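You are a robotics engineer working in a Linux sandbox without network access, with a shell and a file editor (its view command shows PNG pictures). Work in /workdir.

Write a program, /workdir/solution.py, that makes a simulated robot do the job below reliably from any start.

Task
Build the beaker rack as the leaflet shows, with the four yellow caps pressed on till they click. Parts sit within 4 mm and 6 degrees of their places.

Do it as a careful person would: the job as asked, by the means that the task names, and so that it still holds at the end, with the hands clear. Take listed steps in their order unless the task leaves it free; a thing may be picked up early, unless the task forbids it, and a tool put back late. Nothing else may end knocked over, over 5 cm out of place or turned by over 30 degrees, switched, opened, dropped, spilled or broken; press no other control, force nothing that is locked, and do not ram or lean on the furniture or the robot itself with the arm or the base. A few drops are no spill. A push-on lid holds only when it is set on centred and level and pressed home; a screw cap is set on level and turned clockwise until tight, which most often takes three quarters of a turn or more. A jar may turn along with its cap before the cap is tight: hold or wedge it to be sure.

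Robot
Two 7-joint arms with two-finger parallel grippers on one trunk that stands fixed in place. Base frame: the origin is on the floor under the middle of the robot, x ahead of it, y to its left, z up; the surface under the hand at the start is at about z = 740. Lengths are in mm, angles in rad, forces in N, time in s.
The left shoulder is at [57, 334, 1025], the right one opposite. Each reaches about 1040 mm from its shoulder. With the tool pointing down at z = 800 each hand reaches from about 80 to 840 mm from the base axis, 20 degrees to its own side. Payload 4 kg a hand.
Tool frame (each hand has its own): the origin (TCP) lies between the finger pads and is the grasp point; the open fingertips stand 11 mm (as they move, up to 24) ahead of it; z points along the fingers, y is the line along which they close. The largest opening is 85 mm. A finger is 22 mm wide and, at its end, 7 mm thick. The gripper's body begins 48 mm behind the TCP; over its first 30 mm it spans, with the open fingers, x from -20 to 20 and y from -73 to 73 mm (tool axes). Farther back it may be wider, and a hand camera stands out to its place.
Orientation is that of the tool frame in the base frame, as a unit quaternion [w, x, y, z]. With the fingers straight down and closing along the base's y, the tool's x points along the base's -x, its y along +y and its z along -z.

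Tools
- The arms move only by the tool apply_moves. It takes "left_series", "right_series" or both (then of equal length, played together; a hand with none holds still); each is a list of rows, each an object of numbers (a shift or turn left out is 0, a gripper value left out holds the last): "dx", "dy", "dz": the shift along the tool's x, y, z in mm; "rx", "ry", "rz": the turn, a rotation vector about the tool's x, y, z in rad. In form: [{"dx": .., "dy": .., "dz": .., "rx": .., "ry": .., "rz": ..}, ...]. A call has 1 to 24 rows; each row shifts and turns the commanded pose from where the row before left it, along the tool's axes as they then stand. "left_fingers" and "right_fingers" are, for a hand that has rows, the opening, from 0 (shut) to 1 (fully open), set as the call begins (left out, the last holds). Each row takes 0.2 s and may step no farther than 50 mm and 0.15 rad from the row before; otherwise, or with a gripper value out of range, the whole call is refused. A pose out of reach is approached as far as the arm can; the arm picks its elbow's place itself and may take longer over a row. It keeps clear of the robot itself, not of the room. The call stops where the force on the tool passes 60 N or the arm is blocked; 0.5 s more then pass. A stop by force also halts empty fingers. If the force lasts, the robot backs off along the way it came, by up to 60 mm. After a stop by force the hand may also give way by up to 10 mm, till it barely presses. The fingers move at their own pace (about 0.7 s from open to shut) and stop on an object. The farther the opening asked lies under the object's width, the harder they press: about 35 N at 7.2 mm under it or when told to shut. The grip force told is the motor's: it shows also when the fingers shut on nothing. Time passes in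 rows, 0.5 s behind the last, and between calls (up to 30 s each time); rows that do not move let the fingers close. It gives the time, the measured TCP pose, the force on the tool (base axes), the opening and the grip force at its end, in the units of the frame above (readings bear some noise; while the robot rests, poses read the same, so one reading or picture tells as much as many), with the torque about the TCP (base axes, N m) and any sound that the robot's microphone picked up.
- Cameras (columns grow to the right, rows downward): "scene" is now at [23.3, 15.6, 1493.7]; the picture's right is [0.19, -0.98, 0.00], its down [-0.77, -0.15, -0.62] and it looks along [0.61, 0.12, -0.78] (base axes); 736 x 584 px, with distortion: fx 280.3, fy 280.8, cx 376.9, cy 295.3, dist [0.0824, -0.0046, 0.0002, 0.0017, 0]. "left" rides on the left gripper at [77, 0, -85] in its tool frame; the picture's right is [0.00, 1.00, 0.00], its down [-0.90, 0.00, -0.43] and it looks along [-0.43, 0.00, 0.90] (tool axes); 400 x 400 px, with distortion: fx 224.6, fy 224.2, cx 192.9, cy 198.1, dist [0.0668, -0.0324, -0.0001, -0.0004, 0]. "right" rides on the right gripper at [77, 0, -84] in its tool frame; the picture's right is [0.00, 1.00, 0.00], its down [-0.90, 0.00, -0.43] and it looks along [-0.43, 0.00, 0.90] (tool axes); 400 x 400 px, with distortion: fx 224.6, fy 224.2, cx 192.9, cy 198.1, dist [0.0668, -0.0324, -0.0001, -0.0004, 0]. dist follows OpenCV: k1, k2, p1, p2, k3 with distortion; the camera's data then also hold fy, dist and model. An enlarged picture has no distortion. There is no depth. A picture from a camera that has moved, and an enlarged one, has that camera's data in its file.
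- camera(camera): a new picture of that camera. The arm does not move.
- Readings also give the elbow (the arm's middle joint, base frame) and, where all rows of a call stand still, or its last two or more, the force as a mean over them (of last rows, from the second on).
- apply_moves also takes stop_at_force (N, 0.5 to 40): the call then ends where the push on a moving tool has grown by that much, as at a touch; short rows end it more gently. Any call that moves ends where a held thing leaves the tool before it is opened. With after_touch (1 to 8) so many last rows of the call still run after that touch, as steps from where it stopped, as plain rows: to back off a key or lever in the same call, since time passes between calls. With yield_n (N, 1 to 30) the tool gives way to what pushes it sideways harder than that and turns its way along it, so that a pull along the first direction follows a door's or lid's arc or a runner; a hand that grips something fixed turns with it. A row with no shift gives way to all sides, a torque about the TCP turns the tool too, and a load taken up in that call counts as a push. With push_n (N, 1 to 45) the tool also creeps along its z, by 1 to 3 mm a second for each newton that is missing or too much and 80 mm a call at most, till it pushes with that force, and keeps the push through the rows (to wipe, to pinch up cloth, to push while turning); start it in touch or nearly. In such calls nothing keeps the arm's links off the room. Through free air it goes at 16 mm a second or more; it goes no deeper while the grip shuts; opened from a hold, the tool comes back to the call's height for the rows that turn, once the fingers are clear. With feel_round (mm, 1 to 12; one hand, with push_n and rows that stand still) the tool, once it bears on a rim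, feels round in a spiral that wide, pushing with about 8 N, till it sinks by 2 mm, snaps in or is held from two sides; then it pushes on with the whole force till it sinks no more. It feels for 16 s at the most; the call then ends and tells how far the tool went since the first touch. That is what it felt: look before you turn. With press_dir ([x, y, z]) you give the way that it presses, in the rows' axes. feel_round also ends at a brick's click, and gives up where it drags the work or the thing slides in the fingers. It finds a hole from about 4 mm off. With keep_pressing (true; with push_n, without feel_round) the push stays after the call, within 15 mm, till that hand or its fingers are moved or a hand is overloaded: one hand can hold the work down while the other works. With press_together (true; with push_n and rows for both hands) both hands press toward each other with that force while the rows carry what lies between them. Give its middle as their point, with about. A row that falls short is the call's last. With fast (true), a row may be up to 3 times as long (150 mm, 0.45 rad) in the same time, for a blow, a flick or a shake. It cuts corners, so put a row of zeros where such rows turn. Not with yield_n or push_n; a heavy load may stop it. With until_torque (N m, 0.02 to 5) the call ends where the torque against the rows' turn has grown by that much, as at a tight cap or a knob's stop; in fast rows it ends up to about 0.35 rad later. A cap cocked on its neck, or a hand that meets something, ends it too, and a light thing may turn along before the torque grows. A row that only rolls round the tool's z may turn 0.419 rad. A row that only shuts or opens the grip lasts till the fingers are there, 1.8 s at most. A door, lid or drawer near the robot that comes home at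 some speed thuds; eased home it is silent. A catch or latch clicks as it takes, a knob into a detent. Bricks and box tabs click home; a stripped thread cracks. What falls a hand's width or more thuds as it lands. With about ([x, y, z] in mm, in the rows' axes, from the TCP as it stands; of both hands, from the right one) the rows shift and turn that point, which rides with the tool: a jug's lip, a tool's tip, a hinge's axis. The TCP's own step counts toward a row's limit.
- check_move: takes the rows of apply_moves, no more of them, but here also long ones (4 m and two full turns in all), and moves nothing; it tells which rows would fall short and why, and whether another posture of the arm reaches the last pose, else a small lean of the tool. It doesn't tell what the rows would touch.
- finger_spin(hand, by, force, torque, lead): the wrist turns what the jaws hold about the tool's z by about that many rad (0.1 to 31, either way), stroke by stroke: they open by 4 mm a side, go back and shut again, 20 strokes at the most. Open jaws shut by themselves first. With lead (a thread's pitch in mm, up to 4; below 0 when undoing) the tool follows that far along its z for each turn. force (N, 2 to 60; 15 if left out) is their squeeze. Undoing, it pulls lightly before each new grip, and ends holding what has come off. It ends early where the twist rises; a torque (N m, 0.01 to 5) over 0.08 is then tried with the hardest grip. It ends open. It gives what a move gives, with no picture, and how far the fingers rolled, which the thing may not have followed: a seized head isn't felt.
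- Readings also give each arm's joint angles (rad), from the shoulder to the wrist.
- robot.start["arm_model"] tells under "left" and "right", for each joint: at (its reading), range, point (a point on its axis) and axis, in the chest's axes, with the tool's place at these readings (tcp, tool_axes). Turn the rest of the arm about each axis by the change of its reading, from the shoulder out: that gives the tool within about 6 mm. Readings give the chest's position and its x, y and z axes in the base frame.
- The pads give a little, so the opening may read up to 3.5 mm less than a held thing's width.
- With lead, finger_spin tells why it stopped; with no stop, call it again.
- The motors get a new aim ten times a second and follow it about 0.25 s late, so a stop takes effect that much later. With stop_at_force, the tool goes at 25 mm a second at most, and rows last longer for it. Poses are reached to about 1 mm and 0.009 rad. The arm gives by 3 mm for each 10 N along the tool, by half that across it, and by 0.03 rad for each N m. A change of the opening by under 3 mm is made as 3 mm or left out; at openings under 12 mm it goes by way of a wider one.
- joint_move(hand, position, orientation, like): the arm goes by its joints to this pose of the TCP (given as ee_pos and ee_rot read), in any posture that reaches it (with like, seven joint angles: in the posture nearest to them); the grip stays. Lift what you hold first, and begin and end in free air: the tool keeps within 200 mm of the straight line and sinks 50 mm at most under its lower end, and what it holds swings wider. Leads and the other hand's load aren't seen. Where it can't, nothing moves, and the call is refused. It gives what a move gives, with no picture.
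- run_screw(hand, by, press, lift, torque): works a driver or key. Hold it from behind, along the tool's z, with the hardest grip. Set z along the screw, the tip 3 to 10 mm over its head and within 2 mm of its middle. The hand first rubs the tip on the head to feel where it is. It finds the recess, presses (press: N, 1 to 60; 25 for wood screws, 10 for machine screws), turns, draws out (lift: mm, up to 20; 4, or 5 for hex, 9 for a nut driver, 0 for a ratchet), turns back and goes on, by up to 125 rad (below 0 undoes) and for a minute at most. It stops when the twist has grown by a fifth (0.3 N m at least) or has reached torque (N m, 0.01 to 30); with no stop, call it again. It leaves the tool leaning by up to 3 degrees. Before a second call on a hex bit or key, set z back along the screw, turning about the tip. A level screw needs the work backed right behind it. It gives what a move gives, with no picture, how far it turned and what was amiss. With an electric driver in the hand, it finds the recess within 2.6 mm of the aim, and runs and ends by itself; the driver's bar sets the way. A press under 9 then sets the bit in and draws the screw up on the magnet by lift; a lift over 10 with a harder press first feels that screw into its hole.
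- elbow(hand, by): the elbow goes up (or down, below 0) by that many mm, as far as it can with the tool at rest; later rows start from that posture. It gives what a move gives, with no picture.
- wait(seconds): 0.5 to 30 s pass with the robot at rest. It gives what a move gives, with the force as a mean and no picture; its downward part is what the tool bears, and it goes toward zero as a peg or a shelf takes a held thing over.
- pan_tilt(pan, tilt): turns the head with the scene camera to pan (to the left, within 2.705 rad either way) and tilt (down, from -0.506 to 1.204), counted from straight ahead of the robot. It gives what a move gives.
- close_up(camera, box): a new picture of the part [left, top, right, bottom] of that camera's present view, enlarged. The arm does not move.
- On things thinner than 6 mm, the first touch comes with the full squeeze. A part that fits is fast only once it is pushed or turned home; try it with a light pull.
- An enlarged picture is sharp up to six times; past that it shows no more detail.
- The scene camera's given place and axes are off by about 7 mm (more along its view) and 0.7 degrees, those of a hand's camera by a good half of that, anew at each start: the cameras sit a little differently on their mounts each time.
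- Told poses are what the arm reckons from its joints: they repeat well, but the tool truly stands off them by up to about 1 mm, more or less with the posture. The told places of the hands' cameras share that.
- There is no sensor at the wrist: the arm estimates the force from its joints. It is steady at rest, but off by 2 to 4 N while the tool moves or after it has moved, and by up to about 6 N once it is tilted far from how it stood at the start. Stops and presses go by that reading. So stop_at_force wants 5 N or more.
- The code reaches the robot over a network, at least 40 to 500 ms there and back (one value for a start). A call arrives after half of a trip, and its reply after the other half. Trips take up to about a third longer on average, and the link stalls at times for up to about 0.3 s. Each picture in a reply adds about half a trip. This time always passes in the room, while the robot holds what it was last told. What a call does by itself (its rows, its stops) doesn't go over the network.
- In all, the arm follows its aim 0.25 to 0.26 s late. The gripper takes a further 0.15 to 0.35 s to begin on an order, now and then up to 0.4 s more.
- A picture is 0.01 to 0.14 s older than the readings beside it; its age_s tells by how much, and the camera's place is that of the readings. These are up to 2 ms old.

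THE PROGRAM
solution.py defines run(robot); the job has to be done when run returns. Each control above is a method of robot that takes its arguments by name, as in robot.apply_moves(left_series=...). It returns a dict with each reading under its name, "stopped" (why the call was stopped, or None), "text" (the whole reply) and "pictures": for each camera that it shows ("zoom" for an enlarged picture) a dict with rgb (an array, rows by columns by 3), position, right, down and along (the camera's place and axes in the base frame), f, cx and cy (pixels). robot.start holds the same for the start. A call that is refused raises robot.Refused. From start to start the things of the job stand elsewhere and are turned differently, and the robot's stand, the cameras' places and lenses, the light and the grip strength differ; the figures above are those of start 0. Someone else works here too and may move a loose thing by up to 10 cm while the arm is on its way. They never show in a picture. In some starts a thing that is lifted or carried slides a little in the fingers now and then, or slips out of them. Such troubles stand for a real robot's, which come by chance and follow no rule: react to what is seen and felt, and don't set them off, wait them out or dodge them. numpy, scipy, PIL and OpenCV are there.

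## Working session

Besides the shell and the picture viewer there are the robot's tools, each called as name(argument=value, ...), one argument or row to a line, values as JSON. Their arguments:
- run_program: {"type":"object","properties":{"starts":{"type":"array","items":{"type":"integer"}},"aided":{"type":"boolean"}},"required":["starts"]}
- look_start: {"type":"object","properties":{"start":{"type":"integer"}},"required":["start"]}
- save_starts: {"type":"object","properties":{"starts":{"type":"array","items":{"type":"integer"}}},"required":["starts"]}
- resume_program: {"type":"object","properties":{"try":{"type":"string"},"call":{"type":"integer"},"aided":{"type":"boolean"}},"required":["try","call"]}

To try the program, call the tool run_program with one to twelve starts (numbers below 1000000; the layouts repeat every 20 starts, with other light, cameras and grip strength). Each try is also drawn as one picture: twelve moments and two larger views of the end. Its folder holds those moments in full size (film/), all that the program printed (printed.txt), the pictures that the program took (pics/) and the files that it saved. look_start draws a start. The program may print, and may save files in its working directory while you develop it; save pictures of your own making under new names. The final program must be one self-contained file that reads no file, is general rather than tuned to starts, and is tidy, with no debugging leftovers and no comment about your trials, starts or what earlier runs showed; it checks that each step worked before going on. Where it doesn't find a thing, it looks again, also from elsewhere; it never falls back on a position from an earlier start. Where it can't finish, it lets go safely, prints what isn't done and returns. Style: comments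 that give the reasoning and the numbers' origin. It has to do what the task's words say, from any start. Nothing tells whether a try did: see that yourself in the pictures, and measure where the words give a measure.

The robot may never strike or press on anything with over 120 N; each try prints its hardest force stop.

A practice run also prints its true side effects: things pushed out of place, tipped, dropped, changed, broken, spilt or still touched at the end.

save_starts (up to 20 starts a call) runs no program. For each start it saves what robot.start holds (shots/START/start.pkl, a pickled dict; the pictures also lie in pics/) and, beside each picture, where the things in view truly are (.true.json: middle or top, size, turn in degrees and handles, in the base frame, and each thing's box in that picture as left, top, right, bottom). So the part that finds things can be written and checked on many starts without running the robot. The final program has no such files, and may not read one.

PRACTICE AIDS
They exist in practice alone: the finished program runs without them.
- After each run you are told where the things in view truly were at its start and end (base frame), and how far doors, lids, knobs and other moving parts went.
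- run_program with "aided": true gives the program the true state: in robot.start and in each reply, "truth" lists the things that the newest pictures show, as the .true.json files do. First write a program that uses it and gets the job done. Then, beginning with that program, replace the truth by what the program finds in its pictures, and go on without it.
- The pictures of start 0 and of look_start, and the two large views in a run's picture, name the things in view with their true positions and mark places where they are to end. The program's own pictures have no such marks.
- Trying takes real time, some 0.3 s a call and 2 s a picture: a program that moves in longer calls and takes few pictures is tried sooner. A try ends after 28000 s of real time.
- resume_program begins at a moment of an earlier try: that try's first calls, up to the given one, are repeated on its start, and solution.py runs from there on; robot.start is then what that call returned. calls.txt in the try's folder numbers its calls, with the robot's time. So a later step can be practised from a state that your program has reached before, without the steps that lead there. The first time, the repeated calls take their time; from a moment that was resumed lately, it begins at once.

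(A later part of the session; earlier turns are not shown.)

```bash
cd /workdir/dev && cat src/e_job.py
```

```text
# -------------------------------------------------------------------------------------- the job

SEEN = 0.33     # a right fit has 0.45 or more of its edges borne out, a wrong one mostly under 0.25
GLIMPSED = 0.2  # worth a closer look


def on_table(T):
    return pose((*T[:2, 3], TABLE + 20), np.arctan2(T[1, 0], T[0, 0]) * UP)


def held_guess(where, hand):
    """A held part may have slid and turned between the pads, but hardly across them."""
    return Guess(where, (4, 1, 5, 0.015, 0.06, 0.012), hand)


def strewn_level(centre, reach, count=60000):
    """Random upright poses about a point, turned by up to 45 degrees."""
    return pose(centre + RNG.uniform(-1, 1, (count, 3)) * [*reach, 0], RNG.uniform(-0.8, 0.8, (count, 1)) * UP)


def strewn(shape, centre, reach, count=120000):
    """Random poses about a point: standing, lying or leaning, a little above the table."""
    tilt = np.where(RNG.random(count) < 0.5, RNG.choice([0, 0.5, 0.5, 1], count), RNG.random(count)) * np.pi
    slope = RNG.normal(0, 0.12, count)
    turn = Rotation.from_euler('ZYX', np.c_[RNG.uniform(-np.pi, np.pi, count), slope, tilt])
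    poses = pose(centre + RNG.normal(0, reach / 2, (count, 3)), turn.as_rotvec())
    poses[:, 2, 3] = TABLE + RNG.exponential(22, count) - shape.lowest(poses) + poses[:, 2, 3]
    return poses


class Workplace:
    """The two arms, the three cameras, and what is known of the things on the table."""
    GAP = 20.0      # kept under a moving hand or part: a slide in the fingers may take up 15 mm of it

    def __init__(self, robot):
        self.link = Link(robot)
        self.arms = [Arm(self.link, 'right'), Arm(self.link, 'left')]
        self.mounts = {camera: np.eye(4) for camera in ('scene', 'left', 'right')}
        self.gains = {camera: np.ones(3) for camera in self.mounts}
        self.base, self.leaflet, self.trays, self.fittings, self.parts = None, None, [], [], []
        self.held = {}      # for each hand that holds something: the part and its pose in the tool frame

    def other(self, arm):
        return self.arms[1 - self.arms.index(arm)]

    def things(self, but=None):
        return [body for body in [self.base, self.leaflet, *self.trays, *self.fittings, *self.parts] if body not in (but, None)]

    def safe_level(self, arm, poses, opening):
        """The least height of the TCP at which the hand and its load clear everything at all of these poses."""
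        points = hand_shape(round(opening)).points[::4]
        part, in_hand = self.held.get(arm, (None, None))
        if part:
            points = np.vstack([points, carry(in_hand, part.shape.points)])
        height = height_map(self.things(but=part))
        return max(T[2, 3] + (height(carry(T, points)) - carry(T, points)[:, 2]).max() + self.GAP for T in poses)

    def travel(self, arm, goal, opening=None):
        """Up, across and down, no higher than is needed."""
        part, in_hand = self.held.get(arm, (None, None))
        level = self.safe_level(arm, [arm.aim] + arm.between(arm.aim, goal, 25), arm.opening if opening is None else opening)
        stops = [raised(T, level - T[2, 3]) for T in (arm.aim, goal) if level > T[2, 3] + 1]
        try:
            arm.move(*stops, goal, goal, step=30 if part else 45, opening=opening)
        finally:
            if part:
                part.pose = arm.pose @ in_hand

    def stand_by(self, arm, *coming):
        """The idle hand waits on its own side with its camera on the rack; farther out if the other hand comes there."""
        T = arm.sighting(self.base.pose[:3, 3] + 40 * UP, arm.sign * np.pi / 2, -0.7, 450)
        if any(arm.sign * (each - self.base.pose)[1, 3] > 150 for each in (self.other(arm).aim, *coming)):
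            T = pose((-150, 220 * arm.sign, 0)) @ T
        if abs(T - arm.aim).max() > 10:
            self.travel(arm, T, opening=85)

    def approach(self, arm, goal, opening=None):
        """Travels once the other hand is out of the way."""
        if self.base and self.other(arm) not in self.held:
            self.stand_by(self.other(arm), goal)
        self.travel(arm, goal, opening)

    def look(self, arm, centre, radius):
        """A picture by a hand's camera (or the scene's, for None), enlarged to a ball about a point."""
        name = arm.side if arm else 'scene'
        lens = self.link.start['pictures'][name]
        camera = (arm.pose @ arm.lens if arm else camera_pose(lens)) @ self.mounts[name]
        x, y, depth = carry(inv(camera), centre)
        slope = np.array([x, y]) / depth
        middle = [lens['cx'], lens['cy']] + lens['f'] * slope * (1 + lens['dist'][0] * slope @ slope)
        size = np.array(lens['rgb'].shape[1::-1])
        half = size * np.clip(lens['f'] * radius / depth / size.min(), 1 / 12, 1 / 2)   # sharp up to six times
        middle = np.clip(middle, half, size - half)
        reply = self.link.call('close_up', camera=name, box=[int(round(v)) for v in (*(middle - half), *(middle + half))])
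        return View(reply['pictures']['zoom'], self.mounts[name], self.gains[name], [b for a in self.arms for b in a.bodies])

    def look_from(self, arm, centre, radius, swing, pitch, distance):
        T = arm.vantage(centre, swing, pitch, distance)
        self.approach(arm, raised(T, max(0, self.safe_level(arm, [T], 85) + 20 - T[2, 3])), opening=85)
        return self.look(arm, centre, radius)

    def find_base(self):
        """The base's rough pose, by the scene camera or, failing that, by the hands' cameras."""
        for arm, y in ((None, 0), (self.arms[0], -120), (self.arms[1], 120)):
            centre = np.array([500, y, TABLE])
            view = self.look_from(arm, centre, 420, 0, 0.7, 480) if arm else self.look(None, centre, 420)
            if arm:
                arm.unwind()
            where, quality = seek_base(view)
            if quality > SEEN:
                return where
        raise Trouble('the base was not found')

    def calibrate(self):
        """Works out how the cameras truly sit, from the base as seen from three sides by each hand."""
        rough = self.find_base()
        self.base, self.leaflet = Body(BASE, rough, 'beige'), Body(LEAFLET, pose((*rough[:2, 3], TABLE)))
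        centre = rough[:3, 3] + 20 * UP
        views = {self.look(None, centre, 190): 'scene'}
        for arm in self.arms:
            for swing, pitch in ((-1.4, 0.35), (0, 0.7), (1.4, 0.35)):
                views[self.look_from(arm, centre, 200, swing * arm.sign, pitch, 340)] = arm.side
            self.stand_by(arm)

        def unpack(x):
            return (pose((x[0], x[1], TABLE + 20), x[2] * UP),
                    {name: pose(m[:3], m[3:]) for name, m in zip(self.mounts, x[3:].reshape(3, 6))})

        def misfit(x, sights):
            base, mounts = unpack(x)
            for view, name in views.items():
                view.camera = view.told @ mounts[name]
            return np.concatenate([x[3:] / np.tile([5, 5, 8, 0.01, 0.01, 0.01], 3)]     # the mounts' stated errors
                                  + [(view.project(carry(base, marks)) - seen).ravel() for view, seen in sights.items()])

        def refit(view, near):
            axes = pose(near[:3, 3], six(view.camera)[3:])      # one picture tells least about the distance
            return fit(BASE, 'beige', Guess(near, (3, 3, 9, 0.015, 0.015, 0.01), axes), [view], [])

        # The later rounds put right a view in which the first has settled on the wrong edges.
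        marks, x = box((-120, 120), (-120, 120), (-15, 20)), np.r_[six(rough)[[0, 1, 5]], np.zeros(18)]
        fits = {view: refit(view, seek_base(view)[0]) for view in views}
        for _ in range(4):
            sights = {view: view.project(carry(T, marks)) for view, (T, quality) in fits.items()
                      if quality > SEEN and apart(BASE, T, rough) < 60}
            x = least_squares(misfit, x, args=(sights,), x_scale='jac', loss='soft_l1').x
            self.base.pose, self.mounts = unpack(x)
            fits = {view: refit(view, self.base.pose) for view in views}
            if all(quality > SEEN + 0.15 and apart(BASE, T, self.base.pose) < 4 for T, quality in fits.values()):
                break
        else:
            raise Trouble('the cameras disagree about the base')
        # The bars of the base's floor are its palest part; they serve as a colour card.
        floor = carry(self.base.pose, box(np.arange(-80, 80, 2), np.arange(-80, 80, 2), (-15,)))
        for name, view in dict(zip(views.values(), views)).items():
            self.gains[name] *= BASE_COLOUR / np.percentile(sample(view.rgb, view.project(floor)[None])[0], 85, axis=0)

    def survey(self):
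        """Finds the two trays by the frame and the blue dividers, and lists the parts in the leaflet's order."""
        centre = self.base.pose[:3, 3] * [1, 1, 0] + TABLE * UP
        views = [self.look(None, centre, 420)]

        def find_level(shape, colour, height):
            for arm in (*self.arms, None):
                where, quality = seek(shape, colour, strewn_level(centre + height * UP, (250, 550)), LEVEL, views, [self.base])
                if quality > SEEN:
                    return where
                if arm:
                    views.append(self.look_from(arm, centre + [0, 290 * arm.sign, 0], 300, 0, 0.6, 400))
                    self.stand_by(arm)
            raise Trouble(f'the {colour} parts were not found')

        frame, rows = find_level(FRAME, 'beige', 14), find_level(BLUE_TRIO, 'blue', 32) @ pose((0, -CLIP_ROWS[4], 0))
        self.trays = [Body(FRAME_TRAY, raised(frame, -14), 'grey'), Body(DIVIDER_TRAY, raised(rows, -32), 'grey')]
        self.fittings = [Body(shape, tray.pose, 'pale grey') for shape, tray in zip((COLLARS, CLIPS), self.trays)]
        # In the leaflet the blue dividers run away from the reader. The seats' heights over the base's
        # middle follow from its floor (5 mm) and the posts' shoulders.
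        slots = (PITCH, 0, -PITCH)
        self.parts = (
            [Part(GREY_DIVIDER, rows @ pose((0, y, 0)), pose((x, 0, 13), np.pi / 2 * UP)) for y, x in zip(CLIP_ROWS[:3], slots)]
            + [Part(BLUE_DIVIDER, rows @ pose((0, y, 0)), pose((0, slot, 13))) for y, slot in zip(CLIP_ROWS[3:], slots)]
            + [Part(CORNER_POST, frame @ pose((35, y, 38.5)), pose(c + 48.5 * UP)) for y, c in zip(TRAY_ROWS, CORNERS)]
            + [Part(TOP_FRAME, frame, pose(75 * UP))]
            + [Part(POST_CAP, frame @ pose((-35, y, -1.5)), pose(c + 94.5 * UP)) for y, c in zip(TRAY_ROWS, CORNERS)])

    def seat(self, part):
        return part.nearest(self.base.pose @ part.seat)

    def follow_base(self, views):
        """Updates where the base and the parts in it are: it is loose, and may have been pushed or moved."""
        rack = [part for part in self.parts if part.seated] + [self.base]
        others = self.things(but=self.base)
        where, quality = fit(BASE, 'beige', level_guess(self.base.pose, 5, 0.025), views, others)
        if quality < SEEN + 0.1:
            others = [body for body in others if body not in rack]
            views = [self.look(arm, self.base.pose[:3, 3], 300) for arm in (None, *self.arms)]
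            found = seek(BASE, 'beige', strewn_level(self.base.pose[:3, 3], (120, 120)), LEVEL, views, others)
            where, quality = max((where, quality), found, key=lambda option: option[1])
            if quality < SEEN:
                raise Trouble('the base is out of sight')
        shift = on_table(where) @ inv(self.base.pose)
        for body in rack:
            body.pose = shift @ body.pose

    def follow_loose(self, views, but):
        """Updates the loose parts like this one: one that has been knocked aside would be mistaken for it."""
        for part in self.parts:
            if part.kind is but.kind and part is not but and part.known and not part.seated:
                others = [body for body in self.things(but=part) if body is not but]
                where, quality = fit(part.shape, part.colour, level_guess(part.pose, 4, 0.025), views, others)
                if quality > SEEN + 0.1:
                    part.pose = where

    def views_of_rack(self, arm, part):
        """Pictures of a part at the rack by all three cameras, brought to agree on where the base is.

        The arms know their places to a millimetre or so only, which is half of what the parts allow.
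        Returns the views, and the correction that was needed for this arm's.
        """
        self.stand_by(self.other(arm))
        centre, radius = part.pose[:3, 3] - 20 * UP, max(part.shape.radius + 45, 100)
        views = [self.look(None, self.base.pose[:3, 3] + 40 * UP, 175)]
        views += [self.look(looker, centre, radius) for looker in (self.other(arm), arm)]
        self.follow_base(views)
        guess = Guess(self.base.pose, (1.5, 1.5, 1, 0.003, 0.003, 0.006))
        for view in views:
            seen, quality = fit(BASE, 'beige', guess, [view], self.things(but=self.base))
            correction = self.base.pose @ inv(seen) if quality > SEEN and apart(BASE, seen, guess.pose) < 4 else np.eye(4)
            view.camera = correction @ view.camera
        return views, correction

    def find(self, part):
        """Looks for a part that may lie in any way: first near where it was last, then farther out."""
        for arm in self.arms:
            self.stand_by(arm)
        self.follow_base([self.look(each, self.base.pose[:3, 3], 175) for each in (None, *self.arms)])
        others, last = self.things(but=part), part.pose[:3, 3]

        def search(point, reach, distance, sides, hints):
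            centre, radius = np.r_[point[:2], TABLE + 30], reach + part.shape.radius
            arm = self.arms[int(centre[1] > self.base.pose[1, 3])]
            views = [self.look_from(arm, centre, radius, swing, pitch, distance) for swing, pitch in sides]
            self.stand_by(arm)
            views.append(self.look(None, centre, radius))
            self.follow_loose(views, part)
            if part.kind is CORNER_POST:    # as grey as the trays: only its edges tell it, so all others have to go
                views = [view.without(others) for view in views]
            seeds = strewn(part.shape, centre, reach)
            seeds = seeds[abs(seeds[:, 0, 3] - self.base.pose[0, 3]) < 270]     # from the table's edge to the leaflet
            T, _ = seek(part.shape, part.colour, seeds, ANYHOW, views, others, (self.seat(part), part.taken_from, part.pose, *hints))
            # Upside down, each part has nearly the same outline; only a close fit tells the two apart.
            return max((fit(part.shape, part.colour, Guess(T @ flip, np.r_[2, 2, 4, 2 / part.shape.levers]), views, others)
                        for flip in (np.eye(4), part.shape.flip)), key=lambda option: option[1])

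        sightings = []
        for reach in (110, 220, 400):
            T, quality = search(last, reach, 260 + reach / 2, ((-1.3, -0.1), (1.3, -0.1)), ())
            if quality > GLIMPSED:
                sightings.append(search(T[:3, 3], 40, 200 + part.shape.radius / 2, ((1.5, -0.35), (0, 0.6), (-1.5, -0.35)), (T,)))
< truncated lines 261-318 >
...vel_guess(part.pose, 4, 0.025)
        if giver in self.held:
            views.append(self.look(giver, part.pose[:3, 3], part.shape.radius + 40))
            guess = Guess(part.pose, (4, 2, 5, 0.08, 0.08, 0.02), giver.pose)   # held by its edges, it may also have tilted
        others = self.things(but=part)
        where, quality = fit(part.shape, part.colour, guess, views, others)
        if quality < SEEN:
            if any(len(view.visible(part.shape, part.pose, others)) > len(part.shape.points) / 4 for view in views):
                raise Trouble('it is not where it was')
            where = part.pose       # it is hidden from here, so the fingers have to tell
        pick, part.pose = where @ inv(part.pose) @ plan.pick, where
        arm.move(backed_off(pick, 40))
        if arm.move(pick, step=5, stop_at_force=10):
            if norm((arm.pose - pick)[:3, 3]) > 4:
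                arm.failed.append(pick)
                raise Trouble('something is in the way of the fingers')
            # The fingertips advance as they close, and must not dig into what they have touched.
            arm.move(backed_off(arm.pose, 0.5 + fingertip(plan.grasp.width) - fingertip(plan.grasp.opening)))
        arm.grip(0)
        if abs(arm.opening - plan.grasp.width) > min(3.5, plan.grasp.width / 2):
            arm.failed.append(pick)
            raise Trouble('the fingers missed it')
        self.held[arm] = (part, inv(pick) @ part.pose)
        if self.held.pop(giver, None):
            giver.grip(giver.opening + 20)
            giver.move(giver.aim @ pose(-70 * UP))
            self.stand_by(giver)
        else:
            part.taken_from = part.pose
            arm.move(backed_off(arm.aim, 20), step=10)

    def let_go(self, arm, opening):
        self.held.pop(arm, None)
        arm.grip(opening)
        arm.move(backed_off(arm.aim, 20), backed_off(arm.aim, 70), step=20)

    def set_down(self, arm, place):
        """Lowers the held part towards a tool pose till it touches, and lets go."""
        part, in_hand = self.held[arm]
        self.approach(arm, raised(place, 40))
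        arm.move(raised(place, -5), step=3, stop_at_force=8)
        part.pose = arm.pose @ in_hand
        self.let_go(arm, min(85, arm.opening + 12))

    def insert(self, part, plan):
        """Lines the held part up over its seat by sight, lowers it till it touches, and lets go."""
        arm, above = plan.arm, part.kind.lead_in + self.GAP
        self.approach(arm, raised(plan.place, above))
        forces = [8, 10, 14]        # the force reading wanders by 4 N; a harder push would only shove the base
        for _ in range(7):
            views, correction = self.views_of_rack(arm, part)
            guess = held_guess(correction @ arm.pose @ self.held[arm][1], correction @ arm.pose)
            where, quality = fit(part.shape, part.colour, guess, views, self.things(but=part))
            if quality < SEEN:
                raise Trouble('it is not seen in the hand')
            part.pose, self.held[arm] = where, (part, inv(correction @ arm.pose) @ where)
            seat = self.seat(part)
            hover = raised(seat, above) @ inv(where) @ arm.aim
            if apart(part.shape, where, raised(seat, above)) > 5:
                self.travel(arm, hover)     # a large correction is checked by another look
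                continue
            floor = (seat @ inv(where) @ arm.pose)[2, 3]
            arm.move(hover, raised(hover, 6 - self.GAP), step=10)
            arm.move(raised(hover, -above - 4), step=3, stop_at_force=forces.pop(0))
            if arm.pose[2, 3] - floor < 0.75 * part.kind.slack:
                part.pose = seat
                self.let_go(arm, plan.grasp.opening)
                return
            arm.move(hover, hover, step=15)
            if not forces:
                break
        raise Trouble('it does not go in')

    def check(self, arm, part):
        """Looks whether the part sits."""
        views, _ = self.views_of_rack(arm, part)
        guess = Guess(self.seat(part), np.r_[2, 2, 3, 1.5 / part.shape.levers])
        part.pose, quality = fit(part.shape, part.colour, guess, views, self.things(but=part))
        if quality < SEEN or apart(part.shape, part.pose, guess.pose) > part.kind.slack:
            raise Trouble('it does not sit')
        part.known = part.seated = True

    def click(self, cap):
        """Presses a cap home with the shut fingertips: between the pads it would slide before it clicks."""
        top = cap.pose[:3, 3] + 8.5 * UP
        options = [(arm, tool(top, arm.bearing(top), pitch) @ pose((7 * (pitch > 0), 0, -fingertip(0))))
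                   for arm in self.arms for pitch in (0, 0.15, 0.3, 0.45)]
        arm, press = min(options, key=lambda o: o[0].strain(raised(o[1], 30)) + 3 * norm(o[1][:2, 2])
                         + norm(o[0].aim[:3, 3] - top) / 1000)
        for depth, force in ((17, 30), (25, 40), (33, 40)):     # the arm gives by 3 mm or more for each 10 N
            if 'snap' in self.link.heard:
                return
            self.approach(arm, raised(press, 40), opening=0)
            arm.move(raised(press, 6), step=15)
            arm.move(raised(press, -depth), step=1.5, stop_at_force=force)
            arm.move(raised(press, 40), step=15)
        if 'snap' not in self.link.heard:
            raise Trouble('it does not click')

    def hand_over(self, part):
        """Takes a fallen divider any way it can, and holds it out, leaning to the other hand; returns that hand's plan."""
        for g, giver in product(sorted(FALLEN_GRASPS, key=lambda each: each.cost), self.arms):
            if self.best_pose(giver, part.pose @ part.symmetries @ g.pose, g, self.things(but=part), part)[0] > 2:
                continue
            taker = self.other(giver)
            for lean, turn in product((np.pi / 4, 0.4), (0, np.pi / 2)):
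                goals = [pose((450, y, 920), yaw * UP) @ pose(turn=(giver.sign * lean, 0, 0)) @ pose(turn=turn * UP)
                         for y in (-80, 0, 80) for yaw in (-0.3, 0, 0.3)]
                first = self.plan(part, part.pose, [g], goals, [giver])
                if first and self.plan(part, first.place @ inv(g.pose), FACE_GRASPS, [self.seat(part)], [taker],
                                       [Body(hand_shape(g.width), first.place)]):
                    self.take(part, first)
                    self.travel(giver, first.place)
                    second = self.plan(part, part.pose, FACE_GRASPS, [self.seat(part)], [taker], [giver.hand])
                    if not second:
                        raise Trouble('the other hand cannot take it')
                    return second

    def lay_aside(self, part):
        """Moves a part that no grasp takes straight to its seat to where one does; returns whether it could.

        Posts and caps go to a free spot before the base or on a tray, the others back to where they came from.
        """
        goals = [part.on_tray]
        if part.shape.is_round:
            turns = [pose(turn=k * np.pi / 4 * UP) @ pose(turn=(np.pi / 2, 0, 0)) for k in range(8)]
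            spots = [self.base.pose @ pose((-180, y, -20)) for y in (-70, 70)]
            spots += [tray.pose @ pose((x, 0, 4)) for tray, x in zip(self.trays, (-95, 0))]
            goals, easy = [], [g for g in part.kind.grasps if g.cost < 1.7]
            for spot, turn in product(spots, turns + [np.eye(4)] * (part.kind is POST_CAP)):
                goal = raised(spot, -part.shape.lowest(turn)) @ turn
                free = clearance(Body(part.shape, raised(goal, 5)), self.things(but=part)) > 4
                if free and self.plan(part, goal, easy, [self.seat(part)], self.arms):
                    goals.append(goal)
        plan = goals and self.plan(part, part.pose, part.kind.grasps, goals, self.arms)
        if plan:
            self.take(part, plan)
            self.set_down(plan.arm, plan.place)
        return bool(plan)

    def ways_to_slide(self, part):
        """The longest free slide in each direction, those that gain the most room first."""
        walls = [body for body in self.things(but=part) if body not in self.trays]
        points = carry(part.pose, part.shape.points)
        x, y, _ = part.pose[:3, 2 if part.shape.is_round else 0]

        def gaps(shift):
            return np.min([wall.distance(points + shift) for wall in walls], axis=0)

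        def overlap(shift):
            return -np.minimum(gaps(shift), 0).sum()

        # The models are a little stout, so a part that leans on something seems to overlap it already.
        options, allowed = [], 1.3 * overlap(0) + 4
        for angle in np.arctan2(y, x) + np.arange(24) * np.pi / 12:
            free = None
            for shift in np.arange(5, 85, 5)[:, None] * [np.cos(angle), np.sin(angle), 0]:
                over_edge = (part.pose - self.base.pose)[0, 3] + shift[0] < -self.TABLE_EDGE
                if overlap(shift) > allowed or over_edge:
                    break
                free = shift
            if free is not None:
                options.append(free)
        return sorted(options, key=lambda shift: -np.minimum(gaps(shift), 30).mean() - norm(shift) / 20)

    def nudge(self, part):
        """Slides a part that lies too tight for any grasp into the open, with the shut fingertips.

        They push it from behind. Where they find no room there, they press on its middle and roll or draw it.
        """
        points, middle = carry(part.pose, part.shape.points), part.pose[:3, 3]
        column = middle + np.arange(120)[:, None] * UP / 2
        top = column[part.distance(column) < 3][-1] - 3 * UP
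        # The leaflet mostly stands 50 mm farther back than its model, and the fingers come down by feel.
        around = [Body(b.shape, pose((45 * (b is self.leaflet), 0, 0)) @ b.pose) for b in self.things(but=part)]
        for shift in self.ways_to_slide(part)[:8]:
            way = unit(shift)
            rear = points[points @ way < (points @ way).min() + 3]
            rear = sorted(rear, key=lambda point: abs(np.cross(way, point - middle)[2]) + point[2])[::len(rear) // 8 + 1]
            # A fingertip spans 11 mm to its side; it starts 4 mm off, and 3 mm under the edge that it pushes.
            # After 35 mm a round part has rolled out from under it, by a third of that.
            strokes = [(point - 15 * way - 3 * UP, shift + 4 * way, True) for point in rear]
            for (tip, stroke, pushing), arm in product(strokes + [(top, min(norm(shift), 35) * way, False)], self.arms):
                swept = [Body(b.shape, pose(-share * stroke) @ b.pose) for b in around for share in np.linspace(0, 1, 5)]
                poses = [tool(tip, np.arctan2(way[1], way[0]) + turn, pitch) @ pose(-fingertip(0) * UP)
                         for turn in np.arange(4) * np.pi / 2 for pitch in (0, 0.4, -0.4)]
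                cost, start = self.best_pose(arm, poses, FINGERTIPS, swept, part if pushing else None)
                if cost < 3:
                    self.approach(arm, raised(start, 40), opening=0)
                    arm.move(raised(start, 0 if pushing else -8), step=3, stop_at_force=6)
                    feel = {'stop_at_force': 15} if pushing else {'push_n': 10}
                    arm.move(*[arm.aim] * 4, pose(stroke) @ arm.aim, step=3, **feel)
                    arm.aim = arm.pose
                    arm.move(pose(40 * UP - 8 * way) @ arm.aim, step=10)
                    part.pose = pose(shift if pushing else stroke / 3) @ part.pose
                    return
        raise Trouble('there is no way to take it')

    def install(self, part):
        """Brings a part from wherever it is into its seat."""
        for _ in range(4):      # a part on its head is laid down, stood up and only then set in
            part.seated = False
            if not part.known:
                self.find(part)
            part.known = False      # till it is seen in its seat
            arm = self.arms[0]
            if apart(part.shape, part.pose, self.seat(part)) > part.kind.slack - 0.5:
                plan = self.plan(part, part.pose, part.kind.grasps, [self.seat(part)], self.arms)
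                if not plan and part.kind.grasps is FACE_GRASPS:
                    plan = self.hand_over(part)
                if not plan:
                    if not self.lay_aside(part):
                        self.nudge(part)
                    continue
                arm, self.link.heard = plan.arm, ''
                self.take(part, plan)
                self.insert(part, plan)
            self.check(arm, part)
            if part.kind is POST_CAP:
                self.click(part)
            return
        raise Trouble('it does not come to lie well')

    def clear_hands(self):
        """After a trouble: puts back what is still held, and takes both hands up and aside."""
        for arm in sorted(self.arms, key=lambda each: each in self.held):
            with suppress(Trouble):
                if arm in self.held:
                    arm.grip(0)
                    part, in_hand = self.held[arm]
                    if arm.opening > 2:
                        places = np.concatenate([T @ part.symmetries @ inv(in_hand) for T in (part.on_tray, part.taken_from)])
                        self.set_down(arm, min(places, key=arm.strain))
            with suppress(Trouble):
                if arm in self.held or arm.aim[2, 3] < 900:
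                    self.let_go(arm, min(85, arm.opening + 12))
            with suppress(Trouble):
                if arm.aim[2, 3] < 960:     # a move by the joints may sink 50 mm, and the rack is 863 high
                    arm.move(raised(arm.aim, 960 - arm.aim[2, 3]))
            with suppress(Trouble):
                arm.unwind()

    def persist(self, name, step, *arguments):
        """Tries a step till it works, and clears the hands after each trouble."""
        for _ in range(self.ATTEMPTS):
            try:
                step(*arguments)
                return True
            except Trouble as trouble:
                print(f'{name}: {trouble}')
                self.clear_hands()
        return False

    def build(self):
        self.clear_hands()
        if not (self.persist('base', self.calibrate) and self.persist('trays', self.survey)):
            print('Not done: the kit was not found, so nothing is built.')
            return
        left_out = []
        for part in self.parts:
            # No step of the leaflet is begun while an earlier one is unfinished.
            if any(other.kind is not part.kind for other in left_out) or not self.persist(part.kind.name, self.install, part):
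                left_out.append(part)
        self.clear_hands()
        print('Not done: ' + ', '.join(part.kind.name for part in left_out) if left_out else 'The rack is built.')


def run(robot):
    Job(robot).build()
```

```bash
cd /workdir/dev && cat src/c_arm.py src/d_parts.py
```

```text
# ----------------------------------------------------------------------------------------- arms

class Trouble(Exception):
    """A step did not go as planned, so the part has to be looked for and taken anew."""


class Link:
    """The robot's controls. A refusal is a trouble like any other; sounds are kept, since one may come a call late."""

    def __init__(self, robot):
        self.robot, self.start, self.heard = robot, robot.start, ''

    def call(self, control, **arguments):
        try:
            reply = getattr(self.robot, control)(**arguments)
        except self.robot.Refused as refusal:
            raise Trouble(f'refused: {refusal}') from refusal
        self.heard += str(reply.get('heard', ''))
        return reply


def tool(position, yaw, pitch=0.0):
    """Fingers down, the camera's side towards `yaw`; a positive pitch tips the fingers that way."""
    return pose(position, yaw * UP) @ pose(turn=(np.pi, 0, 0)) @ pose(turn=(0, pitch, 0))


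def lean(T):
    """The rotation vector that takes straight down to the tool's z."""
    axis = np.array([T[1, 2], -T[0, 2], 0])
    return unit(axis) * np.arctan2(norm(axis), -T[2, 2])


def way_out(T):
    """The steepest way up along which open pads slide off what lies between them."""
    return unit(UP - T[2, 1] * T[:3, 1])


def backed_off(T, by):
    return pose(by * way_out(T)) @ T


class Arm:
    # From the robot's arm model: upper arm, forearm, and the wrist's distance behind the TCP.
    UPPER, FORE, WRIST = 421.0, 314.0, 309.5

    def __init__(self, link, side):
        self.link, self.side, self.sign = link, side, 1 if side == 'left' else -1
        start = link.start
        self.chest = np.array(start['chest position'])
        self.shoulder = self.chest + np.dot(start['arm_model'][side]['point'][1], start['chest axes'])
        self.read(start)
        self.aim = self.pose
        self.failed = []        # tool poses that were tried in vain
        self.lens = inv(self.pose) @ camera_pose(start['pictures'][side])

    def read(self, reply):
        w, x, y, z = reply[self.side + '_ee_rot']
        self.pose = pose(reply[self.side + '_ee_pos'], Rotation.from_quat([x, y, z, w]).as_rotvec())
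        self.force, self.opening = np.array(reply[self.side + '_force']), reply[self.side + '_opening']
        self.elbow, self.joints = np.array(reply[self.side + '_elbow']), np.array(reply[self.side + '_joint angles'])
        return reply

    @property
    def hand(self):
        return Body(hand_shape(round(self.opening)), self.pose)

    @property
    def bodies(self):
        """The hand, and the two limbs, which often stand in the scene camera's way."""
        chain = np.array([self.shoulder, self.elbow, carry(self.pose, -self.WRIST * UP)])
        return [self.hand] + [Body(LIMB, pose((a + b) / 2, np.pi * unit(unit(b - a) + UP))) for a, b in zip(chain, chain[1:])]

    def yaw(self, T):
        """The camera side's azimuth once the lean is taken out, unwrapped about the middle of the last joint's range."""
        x, y, _ = T[:3, 1] - T[2, 1] / (1 - T[2, 2] + 1e-9) * (UP - T[:3, 2])
        return wrap(np.arctan2(x, -y), -0.5 * self.sign)

    def bearing(self, point):
        return np.arctan2(*(point - self.shoulder)[1::-1])

    def strain(self, T):
        """A cost that grows as a tool pose nears the arm's limits; 5 or more means that it won't do."""
        wrist = carry(T, -self.WRIST * UP)
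        line = wrist - self.shoulder
        span = norm(line)
        # The elbow stands above the line from shoulder to wrist; the wrist bends 2.04 rad at most.
        sag = np.arccos(np.clip((span ** 2 + self.FORE ** 2 - self.UPPER ** 2) / (2 * span * self.FORE), -1, 1))
        forearm = np.cos(sag) * unit(line) - np.sin(sag) * unit(UP - line[2] * line / span ** 2)
        bend, tilt = np.arccos(np.clip(forearm @ T[:3, 2], -1, 1)), np.arccos(np.clip(-T[2, 2], -1, 1))
        twist = abs(self.yaw(T) - np.arctan2(line[1], line[0]) + 0.2 * self.sign)
        limits = ((span, 685, 728), (-span, -300, -255), (-norm(wrist - self.chest), -230, -170),
                  (bend, 1.6, 1.92), (twist, 2.2, 2.85), (tilt, 0.85, 1.25))    # each with its easy value and its utmost
        tries = sum(norm((T - bad)[:2, 3]) < 15 and abs(T - bad)[:3, :3].max() < 0.2 for bad in self.failed)
        return 0.05 * twist + 1.5 * tries + sum(5 * max(0, (x - easy) / (most - easy)) ** 2 for x, easy, most in limits)

    def between(self, A, B, step):
        """Poses from A to B. The yaw goes the way that keeps the last joint in range, not the shortest."""
        a, b = (np.r_[T[:3, 3], lean(T), self.yaw(T)] for T in (A, B))
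        count = int(max(norm((b - a)[:3]) / step, (norm((b - a)[3:6]) + abs(b - a)[6]) / 0.14)) + 1     # rows turn 0.15 at most
        return [pose(v[:3], v[3:6]) @ tool((0, 0, 0), v[6]) for v in np.linspace(a, b, count + 1)[1:]]

    def move(self, *goals, step=40.0, opening=None, **options):
        """Goes through the goals in straight lines; returns whether a touch has ended the move."""
        path = [self.aim]
        for goal in goals:
            path += self.between(path[-1], goal, step)
        rows = [dict(zip(('dx', 'dy', 'dz', 'rx', 'ry', 'rz'), map(float, six(inv(a) @ b)))) for a, b in zip(path, path[1:])]
        if opening is not None:
            options[self.side + '_fingers'] = opening / 85
        for first in range(0, len(rows), 24):
            reply = self.read(self.link.call('apply_moves', **{self.side + '_series': rows[first:first + 24]}, **options))
            stopped, short = reply['stopped'], any('out of reach' in key for key in reply)
            if stopped or short:
                self.aim = self.pose
                if stopped and 'left the tool' in stopped:
                    raise Trouble('it has slipped out')
                if short or 'stop_at_force' not in options:
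                    self.failed.append(goals[-1])
                    raise Trouble(stopped or 'out of reach')
                return True
        # Rows are relative, so errors would add up: while nothing pushes, the aim leans to the reading.
        self.aim = path[-1] @ pose(*np.split(six(inv(path[-1]) @ self.pose) * (0.5 if norm(self.force) < 4 else 0), 2))
        return False

    def grip(self, opening):
        self.read(self.link.call('apply_moves', **{self.side + '_series': [{'dx': 0.0}], self.side + '_fingers': opening / 85}))

    def unwind(self):
        """Goes by its joints to a pose high beside the work, in which each is far from its ends."""
        home = tool((450, 430 * self.sign, 1030), 0)
        x, y, z, w = map(float, Rotation.from_matrix(home[:3, :3]).as_quat())
        self.read(self.link.call('joint_move', hand=self.side, position=home[:3, 3].tolist(), orientation=[w, x, y, z],
                                 like=[0, 0.2, 0, 1.8, 0, 1.1, 0]))
        self.aim = self.pose

    def sighting(self, target, yaw, pitch, distance):
        """The tool pose from which the camera sees a point 0.2 rad above its axis, clear of the fingers."""
        T = tool((0, 0, 0), yaw, pitch)
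        camera = T @ self.lens
        sight = np.cos(0.2) * camera[:3, 2] - np.sin(0.2) * camera[:3, 1]
        return pose(target - distance * sight - camera[:3, 3]) @ T

    def vantage(self, target, swing, pitch, distance):
        """A sighting swung aside from the arm's own direction, as far as the arm's reach allows."""
        options = [(abs(more) - share, self.sighting(target, self.bearing(target) + share * swing, pitch + more, distance))
                   for share in (1, 0.8, 0.6, 0.4) for more in np.arange(-0.45, 0.5, 0.15)]
        return min(options, key=lambda option: option[0] + self.strain(option[1]))[1]


# ------------------------------------------------------------------------------ parts and grasps

Grasp = namedtuple('Grasp', 'pose width opening cost')      # the tool's pose in the part's frame
Kind = namedtuple('Kind', 'name shape colour turns lead_in slack grasps')
Plan = namedtuple('Plan', 'cost arm grasp pick place')


def grasp(point, yaw, pitch, bite, width, opening, cost=0.0, turned=np.eye(4)):
    """A grasp whose fingertips reach `bite` past a point. A slight pitch is best: the camera then looks down."""
    T = pose(point) @ turned @ tool((0, 0, 0), yaw, pitch) @ pose((bite - fingertip(width)) * UP)
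    return Grasp(T, width, opening, cost + abs(pitch - 0.25))


def bite_for(depth, pitch):
    """The bite at which a pitched pad's lower corner, which has a 4 mm chamfer, goes just so deep."""
    c, s = abs(np.cos(pitch)), abs(np.sin(pitch))
    return (depth - 11 * s + 4 * min(c, s)) / c


PITCHES = (0.25, 0.15, 0.35, 0.05, 0.45, -0.1, 0.55, -0.25, 0.65)
# A post or cap that lies on its side is taken at 45 degrees, and stands once the hand has swung to
# the other 45 degrees. One that stands on its head needs two such swings.
SWINGS = np.radians([45, -45, 60, -60, 90, -90, 135, -135])

# Dividers go by their faces, in the middle if they may; a blue one half a cell aside, since the
# fingers have to fit between the grey ones.
FACE_GRASPS = [grasp((x, 0, 10), 0, p, 12, 4, 18, abs(x) / 100)
               for x in PITCH * np.array([0, 0.5, -0.5, 1.5, -1.5]) for p in PITCHES]
# One that has fallen goes to the other hand first, so it is taken well aside. If it lies flat, or tilted
# by `lean`, it goes by its long edges; if it leans on something, by its faces, at a corner or an end.
FALLEN_GRASPS = (
    [grasp((x, 0, 0), 0, p, bite + 28 * abs(np.sin(lean)), round(56 * np.cos(lean) + 4 * abs(np.sin(lean))), opening,
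           2 * abs(p) + abs(lean) + abs(x) / 100 - bite / 20 - opening / 100, pose(turn=(roll + lean, 0, 0)))
     for x in (30, -30, 85, -85, 101, -101) for roll in (np.pi / 2, -np.pi / 2) for lean in np.arange(-3, 4) / 10
     for p, bite in ((0, 9), (0, 5), (0, 1), (0.25, 5), (-0.25, 5)) for opening in (70, 62)]
    + [grasp((x, 0, z), yaw, p, 14, 4, opening, 0.3 - opening / 100, pose(turn=(roll, 0, 0)))
       for x in (103, -103) for z in (14, 0, -14) for roll in (0, np.pi) for yaw in (0, np.pi)
       for p in np.arange(-4, 5) * 0.35 for opening in (18, 11)])
POST_GRASPS = ([grasp((0, 0, -4), 0, p, 12, 18, 36) for p in PITCHES]
               + [grasp((0, 0, z), 0, p, 3.5, 18, 18 + room, 0.8 - room / 100) for p in SWINGS for z in (-6, 8, -20) for room in (16, 6)]
               + [grasp((0, 0, z), 0, p, 4, width, width + room, 1.4 - room / 100) for p in (0, 0.4, -0.4, *SWINGS)
                  for z, width in ((26, 10), (38, 10), (-39, 12)) for room in (14, 6)])
# Caps and the frame are taken as deep as they may be: the pads end 2 to 3 mm above their undersides.
CAP_GRASPS = [grasp((0, 0, 0), 0, p, bite, 22, opening, 1 - opening / 50) for opening in (40, 32, 27)
              for p, bite in [(p, bite_for(6.5, p)) for p in PITCHES] + [(p, 3.5) for p in SWINGS]]
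FINGERTIPS = grasp((0, 0, 0), 0, 0, 0, 0, 0)       # shut, to press on a point
FRAME_GRASPS = [grasp(wall, yaw + turn, p, bite_for(7.5, p), 10, 30, p) for wall, yaw in (((0, 115, 0), 0), ((115, 0, 0), np.pi / 2))
                for turn in (0, np.pi) for p in (0.15, 0.05, 0.3, -0.1)]

# `turns` is how many turns about its upright a part may be set in by; `lead_in` is how far above its
# seat it first meets the ribs, the grey dividers, the hole's rim or the pins' tips; `slack` is how far
# off its seat it may be left. The task allows 4 mm. A cap that is on its pin at all is left there to
# be pressed home: pulled off again, it would take the post along.
GREY_DIVIDER = Kind('grey divider', GREY, 'pale grey', 2, 35, 3.5, FACE_GRASPS)
BLUE_DIVIDER = Kind('blue divider', BLUE, 'blue', 2, 56, 3.5, FACE_GRASPS)
CORNER_POST = Kind('post', POST, 'grey', 24, 20, 3.5, POST_GRASPS)
TOP_FRAME = Kind('top frame', FRAME, 'beige', 2, 32, 3.5, FRAME_GRASPS)
POST_CAP = Kind('cap', CAP, 'yellow', 24, 11, 9, CAP_GRASPS)


class Part(Body):
    """A piece of the kit: where it is believed to be, and its seat in the base's frame."""

    def __init__(self, kind, where, seat):
        super().__init__(kind.shape, where, kind.colour)
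        self.kind, self.seat = kind, seat
        self.on_tray = self.taken_from = where
        self.known, self.seated = True, False
        self.symmetries = pose(turn=np.arange(kind.turns)[:, None] * 2 * np.pi / kind.turns * UP)

    def nearest(self, T):
        """Of the poses that look the same as T, the one nearest to the part's present turn."""
        if self.shape.is_round:
            return spun(T, self.pose[:3, 0])
        return max(T @ self.symmetries, key=lambda same: same[:3, 0] @ self.pose[:3, 0])


def clearance(hand, bodies):
    """The least gap between a hand and the table or any of these bodies; the first overlap ends the search."""
    points = carry(hand.pose, hand.shape.points)
    gap = points[:, 2].min() - TABLE
    for body in bodies:
        if gap < 0:
            break
        near = points[norm(points - body.pose[:3, 3], axis=1) < body.shape.radius + 5]
        if len(near):
            theirs = carry(body.pose, body.shape.points)
            gap = min(gap, body.distance(near).min(), hand.distance(theirs).min())
    return gap


def height_map(bodies):
    """A function that gives the height of the highest thing within 16 mm of each point."""
    def cells(points):
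        return np.clip((points[:, :2] + [0, 1000]) / 4, 0, 499).round().astype(np.int32)

    heights = np.full((500, 500), TABLE, np.float32)
    for solid in sorted((carry(b.pose, s) for b in bodies for s in b.shape.solids), key=lambda s: s[:, 2].max()):
        cv2.fillConvexPoly(heights, cv2.convexHull(cells(solid)), float(solid[:, 2].max()))
    heights = cv2.dilate(heights, np.ones((9, 9), np.uint8))
    return lambda points: heights[tuple(cells(points).T[::-1])]
```

```bash
cd /workdir/dev && sed -n 255,322p src/e_job.py; grep -n -E "^ *(8[0-3][0-9]|89[0-9]|9[0-2][0-9])" ../runs/028_start29/log.txt | cut -c1-190 | head -50
```

```text
        sightings = []
        for reach in (110, 220, 400):
            T, quality = search(last, reach, 260 + reach / 2, ((-1.3, -0.1), (1.3, -0.1)), ())
            if quality > GLIMPSED:
                sightings.append(search(T[:3, 3], 40, 200 + part.shape.radius / 2, ((1.5, -0.35), (0, 0.6), (-1.5, -0.35)), (T,)))
                if sightings[-1][1] > SEEN:
                    break
        # A part that is half hidden fits poorly, but is believed where nothing else fits better.
        T, quality = max(sightings, key=lambda sighting: sighting[1], default=(None, 0))
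        if quality < GLIMPSED:
            raise Trouble('it was not found')
        corners = carry(T, part.shape.corners)      # a fit may have sunk it a little into the table or a tray
        part.pose = raised(T, -min(0, corners[:, 2].min() - TABLE, *(tray.distance(corners).min() for tray in self.trays)))


class Job(Workplace):
    ATTEMPTS = 8
    TABLE_EDGE = 190.0      # a part's middle stays 60 mm inside the table's edge, 250 mm or more before the base's

    def best_pose(self, arm, poses, grasp, bodies, part=None):
        """The cheapest of these tool poses, for the arm's reach and the room about the fingers."""
        def ease(T):
            return max(arm.strain(T), arm.strain(raised(T, max(75, 930 - T[2, 3]))))    # also at the height of travel

        # The hand open and shut in its place, and on its way there, where it may stray by 2 mm.
        stages = [(grasp.opening, 0, 0, bodies + [part] * bool(part)), (grasp.width, 0, 0, bodies)]
        stages += [(grasp.opening, back, 2, bodies) for back in (12, 30, 52, 75)]
        best = (np.inf, None)
        for cost, T in sorted(((ease(T), T) for T in poses), key=lambda option: option[0]):
            if cost >= min(best[0], 5):
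                break
            gap = np.inf
            for opening, back, margin, near in stages:
                if gap > 0:
                    gap = min(gap, clearance(Body(hand_shape(opening), backed_off(T, back)), near) - margin)
            cost += 0.1 * max(0, 4 - gap) + (5 if gap < 0.3 else 0)
            if cost < best[0]:
                best = (cost, T)
        return best

    def plan(self, part, start, grasps, goals, arms, in_the_way=()):
        """The arm and grasp that suit both the part at its start and one of the goals for it; None if none do."""
        best = Plan(5, None, None, None, None)
        options = [(g.cost + 0.003 * max(0, arm.sign * (self.base.pose - start)[1, 3]), arm, g) for arm in arms for g in grasps]
        least = min(option[0] for option in options)
        goals = np.concatenate([goal @ part.symmetries for goal in goals])
        for cost, arm, g in sorted(((cost - least, arm, g) for cost, arm, g in options), key=lambda option: option[0]):
            if cost >= best.cost:
                break
            bodies = self.things(but=part)
            pick_cost, pick = self.best_pose(arm, start @ part.symmetries @ g.pose, g, [*bodies, *in_the_way], Body(part.shape, start))
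            if cost + pick_cost < best.cost:
                place_cost, place = self.best_pose(arm, goals @ g.pose, g, bodies)
                if cost + pick_cost + place_cost < best.cost:
                    best = Plan(cost + pick_cost + place_cost, arm, g, pick, place)
        return best if best.arm else None

    def take(self, part, plan):
        """Grips the part, after a last look from just above it, since it may have been moved meanwhile."""
        arm, giver = plan.arm, self.other(plan.arm)
        self.approach(arm, backed_off(plan.pick, 75), opening=plan.grasp.opening)
        views = [self.look(arm, part.pose[:3, 3], part.shape.radius + 40)]
        guess = level_guess(part.pose, 4, 0.025)
        if giver in self.held:
            views.append(self.look(giver, part.pose[:3, 3], part.shape.radius + 40))
            guess = Guess(part.pose, (4, 2, 5, 0.08, 0.08, 0.02), giver.pose)   # held by its edges, it may also have tilted
        others = self.things(but=part)
244: 809.9   621  #142 fit BLUE [329, 331, 333, 335] q 0.78 547.1 -448.2 771.5 | -0.3 -0.2 2.7 ERR [ 0.1 -0.2 -0.5] yaw -0.3 tilt 0.4/0 0.2s
245: 809.9   621  #143 fit BLUE [329, 331, 333, 335] q 0.69 548.6 -482.1 771.8 | -0.1 -0.1 2.8 ERR [-0.4 -1.1 -0.2] yaw -0.2 tilt 0.2/0 0.1s
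246: 809.9   625  #144 seek BLUE [329, 331, 333, 335] q 0.84 461.0 -232.5 741.5 | 1.9 126.4 126.5 ERR [ 0.  -0.5 -0.5] yaw -0.7 tilt 90.0/90 3.5s
247: 809.9   625  #145 fit BLUE [329, 331, 333, 335] q 0.84 461.0 -232.5 741.5 | 1.9 126.4 126.5 ERR [ 0.  -0.5 -0.5] yaw -0.7 tilt 90.0/90 0.2s
248: 809.9   626  #146 fit BLUE [329, 331, 333, 335] q 0.58 461.1 -232.5 741.3 | -1.8 -126.8 126.1 ERR [ 0.1 -0.5 -0.7] yaw -0.7 tilt 90.3/90 0.3s
249: 809.9   626 FOUND 461.0 -232.5 742.1 | 1.9 126.4 126.5 ERR [ 0.  -0.5  0.1] yaw -0.7 tilt 90.0/90
250: 809.9   626 PLAN None 0.0s
251: 809.9   626 HAND_OVER blue divider 3 call 335
252: 809.9   626 GRASP left (56, 70) [85.  18.7  0. ] [  -0.    0. -100.] [-21. -68. -71.]
253: 809.9   626 TAKE blue divider 3 call 335
254: 828.0   636  #147 fit BLUE [339] q 0.85 459.9 -230.4 741.4 | 2.2 126.4 126.5 ERR [-1.1  1.6 -0.6] yaw -0.8 tilt 89.9/90 0.1s
255: 832.1   638   call 341 left [375.6, -227.5, 761.9] F [0.4, -0.2, -1.2] 70.3  
256: 834.4   639 PRINT blue divider: the fingers missed it
257: 834.4   639 CLEAR_HANDS None None call 342
265: 897.5   681  #154 fit BLUE [362, 364, 366, 368] q 0.78 547.2 -448.2 771.3 | -0.3 -0.2 2.7 ERR [ 0.2 -0.2 -0.7] yaw -0.3 tilt 0.4/0 0.2s
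266: 897.5   681  #155 fit BLUE [362, 364, 366, 368] q 0.70 548.6 -481.8 771.8 | -0.1 -0.0 2.7 ERR [-0.4 -0.8 -0.2] yaw -0.3 tilt 0.1/0 0.1s
267: 897.5   686  #156 seek BLUE [362, 364, 366, 368] q 0.87 462.3 -249.4 741.5 | 1.9 127.0 125.8 ERR [ 0.3 -0.4 -0.5] yaw 0.3 tilt 90.5/90 4.3s
268: 897.5   686  #157 fit BLUE [362, 364, 366, 368] q 0.87 462.3 -249.4 741.6 | 1.9 127.1 125.7 ERR [ 0.3 -0.4 -0.4] yaw 0.3 tilt 90.6/90 0.3s
269: 897.5   686  #158 fit BLUE [362, 364, 366, 368] q 0.56 462.4 -249.4 741.3 | -1.9 -126.3 126.5 ERR [ 0.4 -0.4 -0.7] yaw 0.3 tilt 89.9/90 0.3s
270: 897.5   686 FOUND 462.3 -249.4 743.2 | 1.9 127.1 125.7 ERR [ 0.3 -0.4  1.2] yaw 0.3 tilt 90.6/90
271: 897.5   686 PLAN None 0.0s
272: 897.5   686 HAND_OVER blue divider 3 call 368
273: 897.5   687 GRASP left (56, 70) [85.  18.7  0. ] [   0.   -1. -100.] [-21. -68. -71.]
274: 897.5   687 TAKE blue divider 3 call 368
275: 916.2   696  #159 fit BLUE [372] q 0.80 460.1 -247.4 742.4 | 2.4 127.1 125.7 ERR [-1.9  1.6  0.4] yaw 0.1 tilt 90.6/90 0.1s
276: 920.2   698   call 374 left [374.7, -244.7, 762.2] F [0.5, -0.1, -0.3] 70.1  
277: 922.2   699 PRINT blue divider: the fingers missed it
278: 922.2   699 CLEAR_HANDS None None call 375
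```

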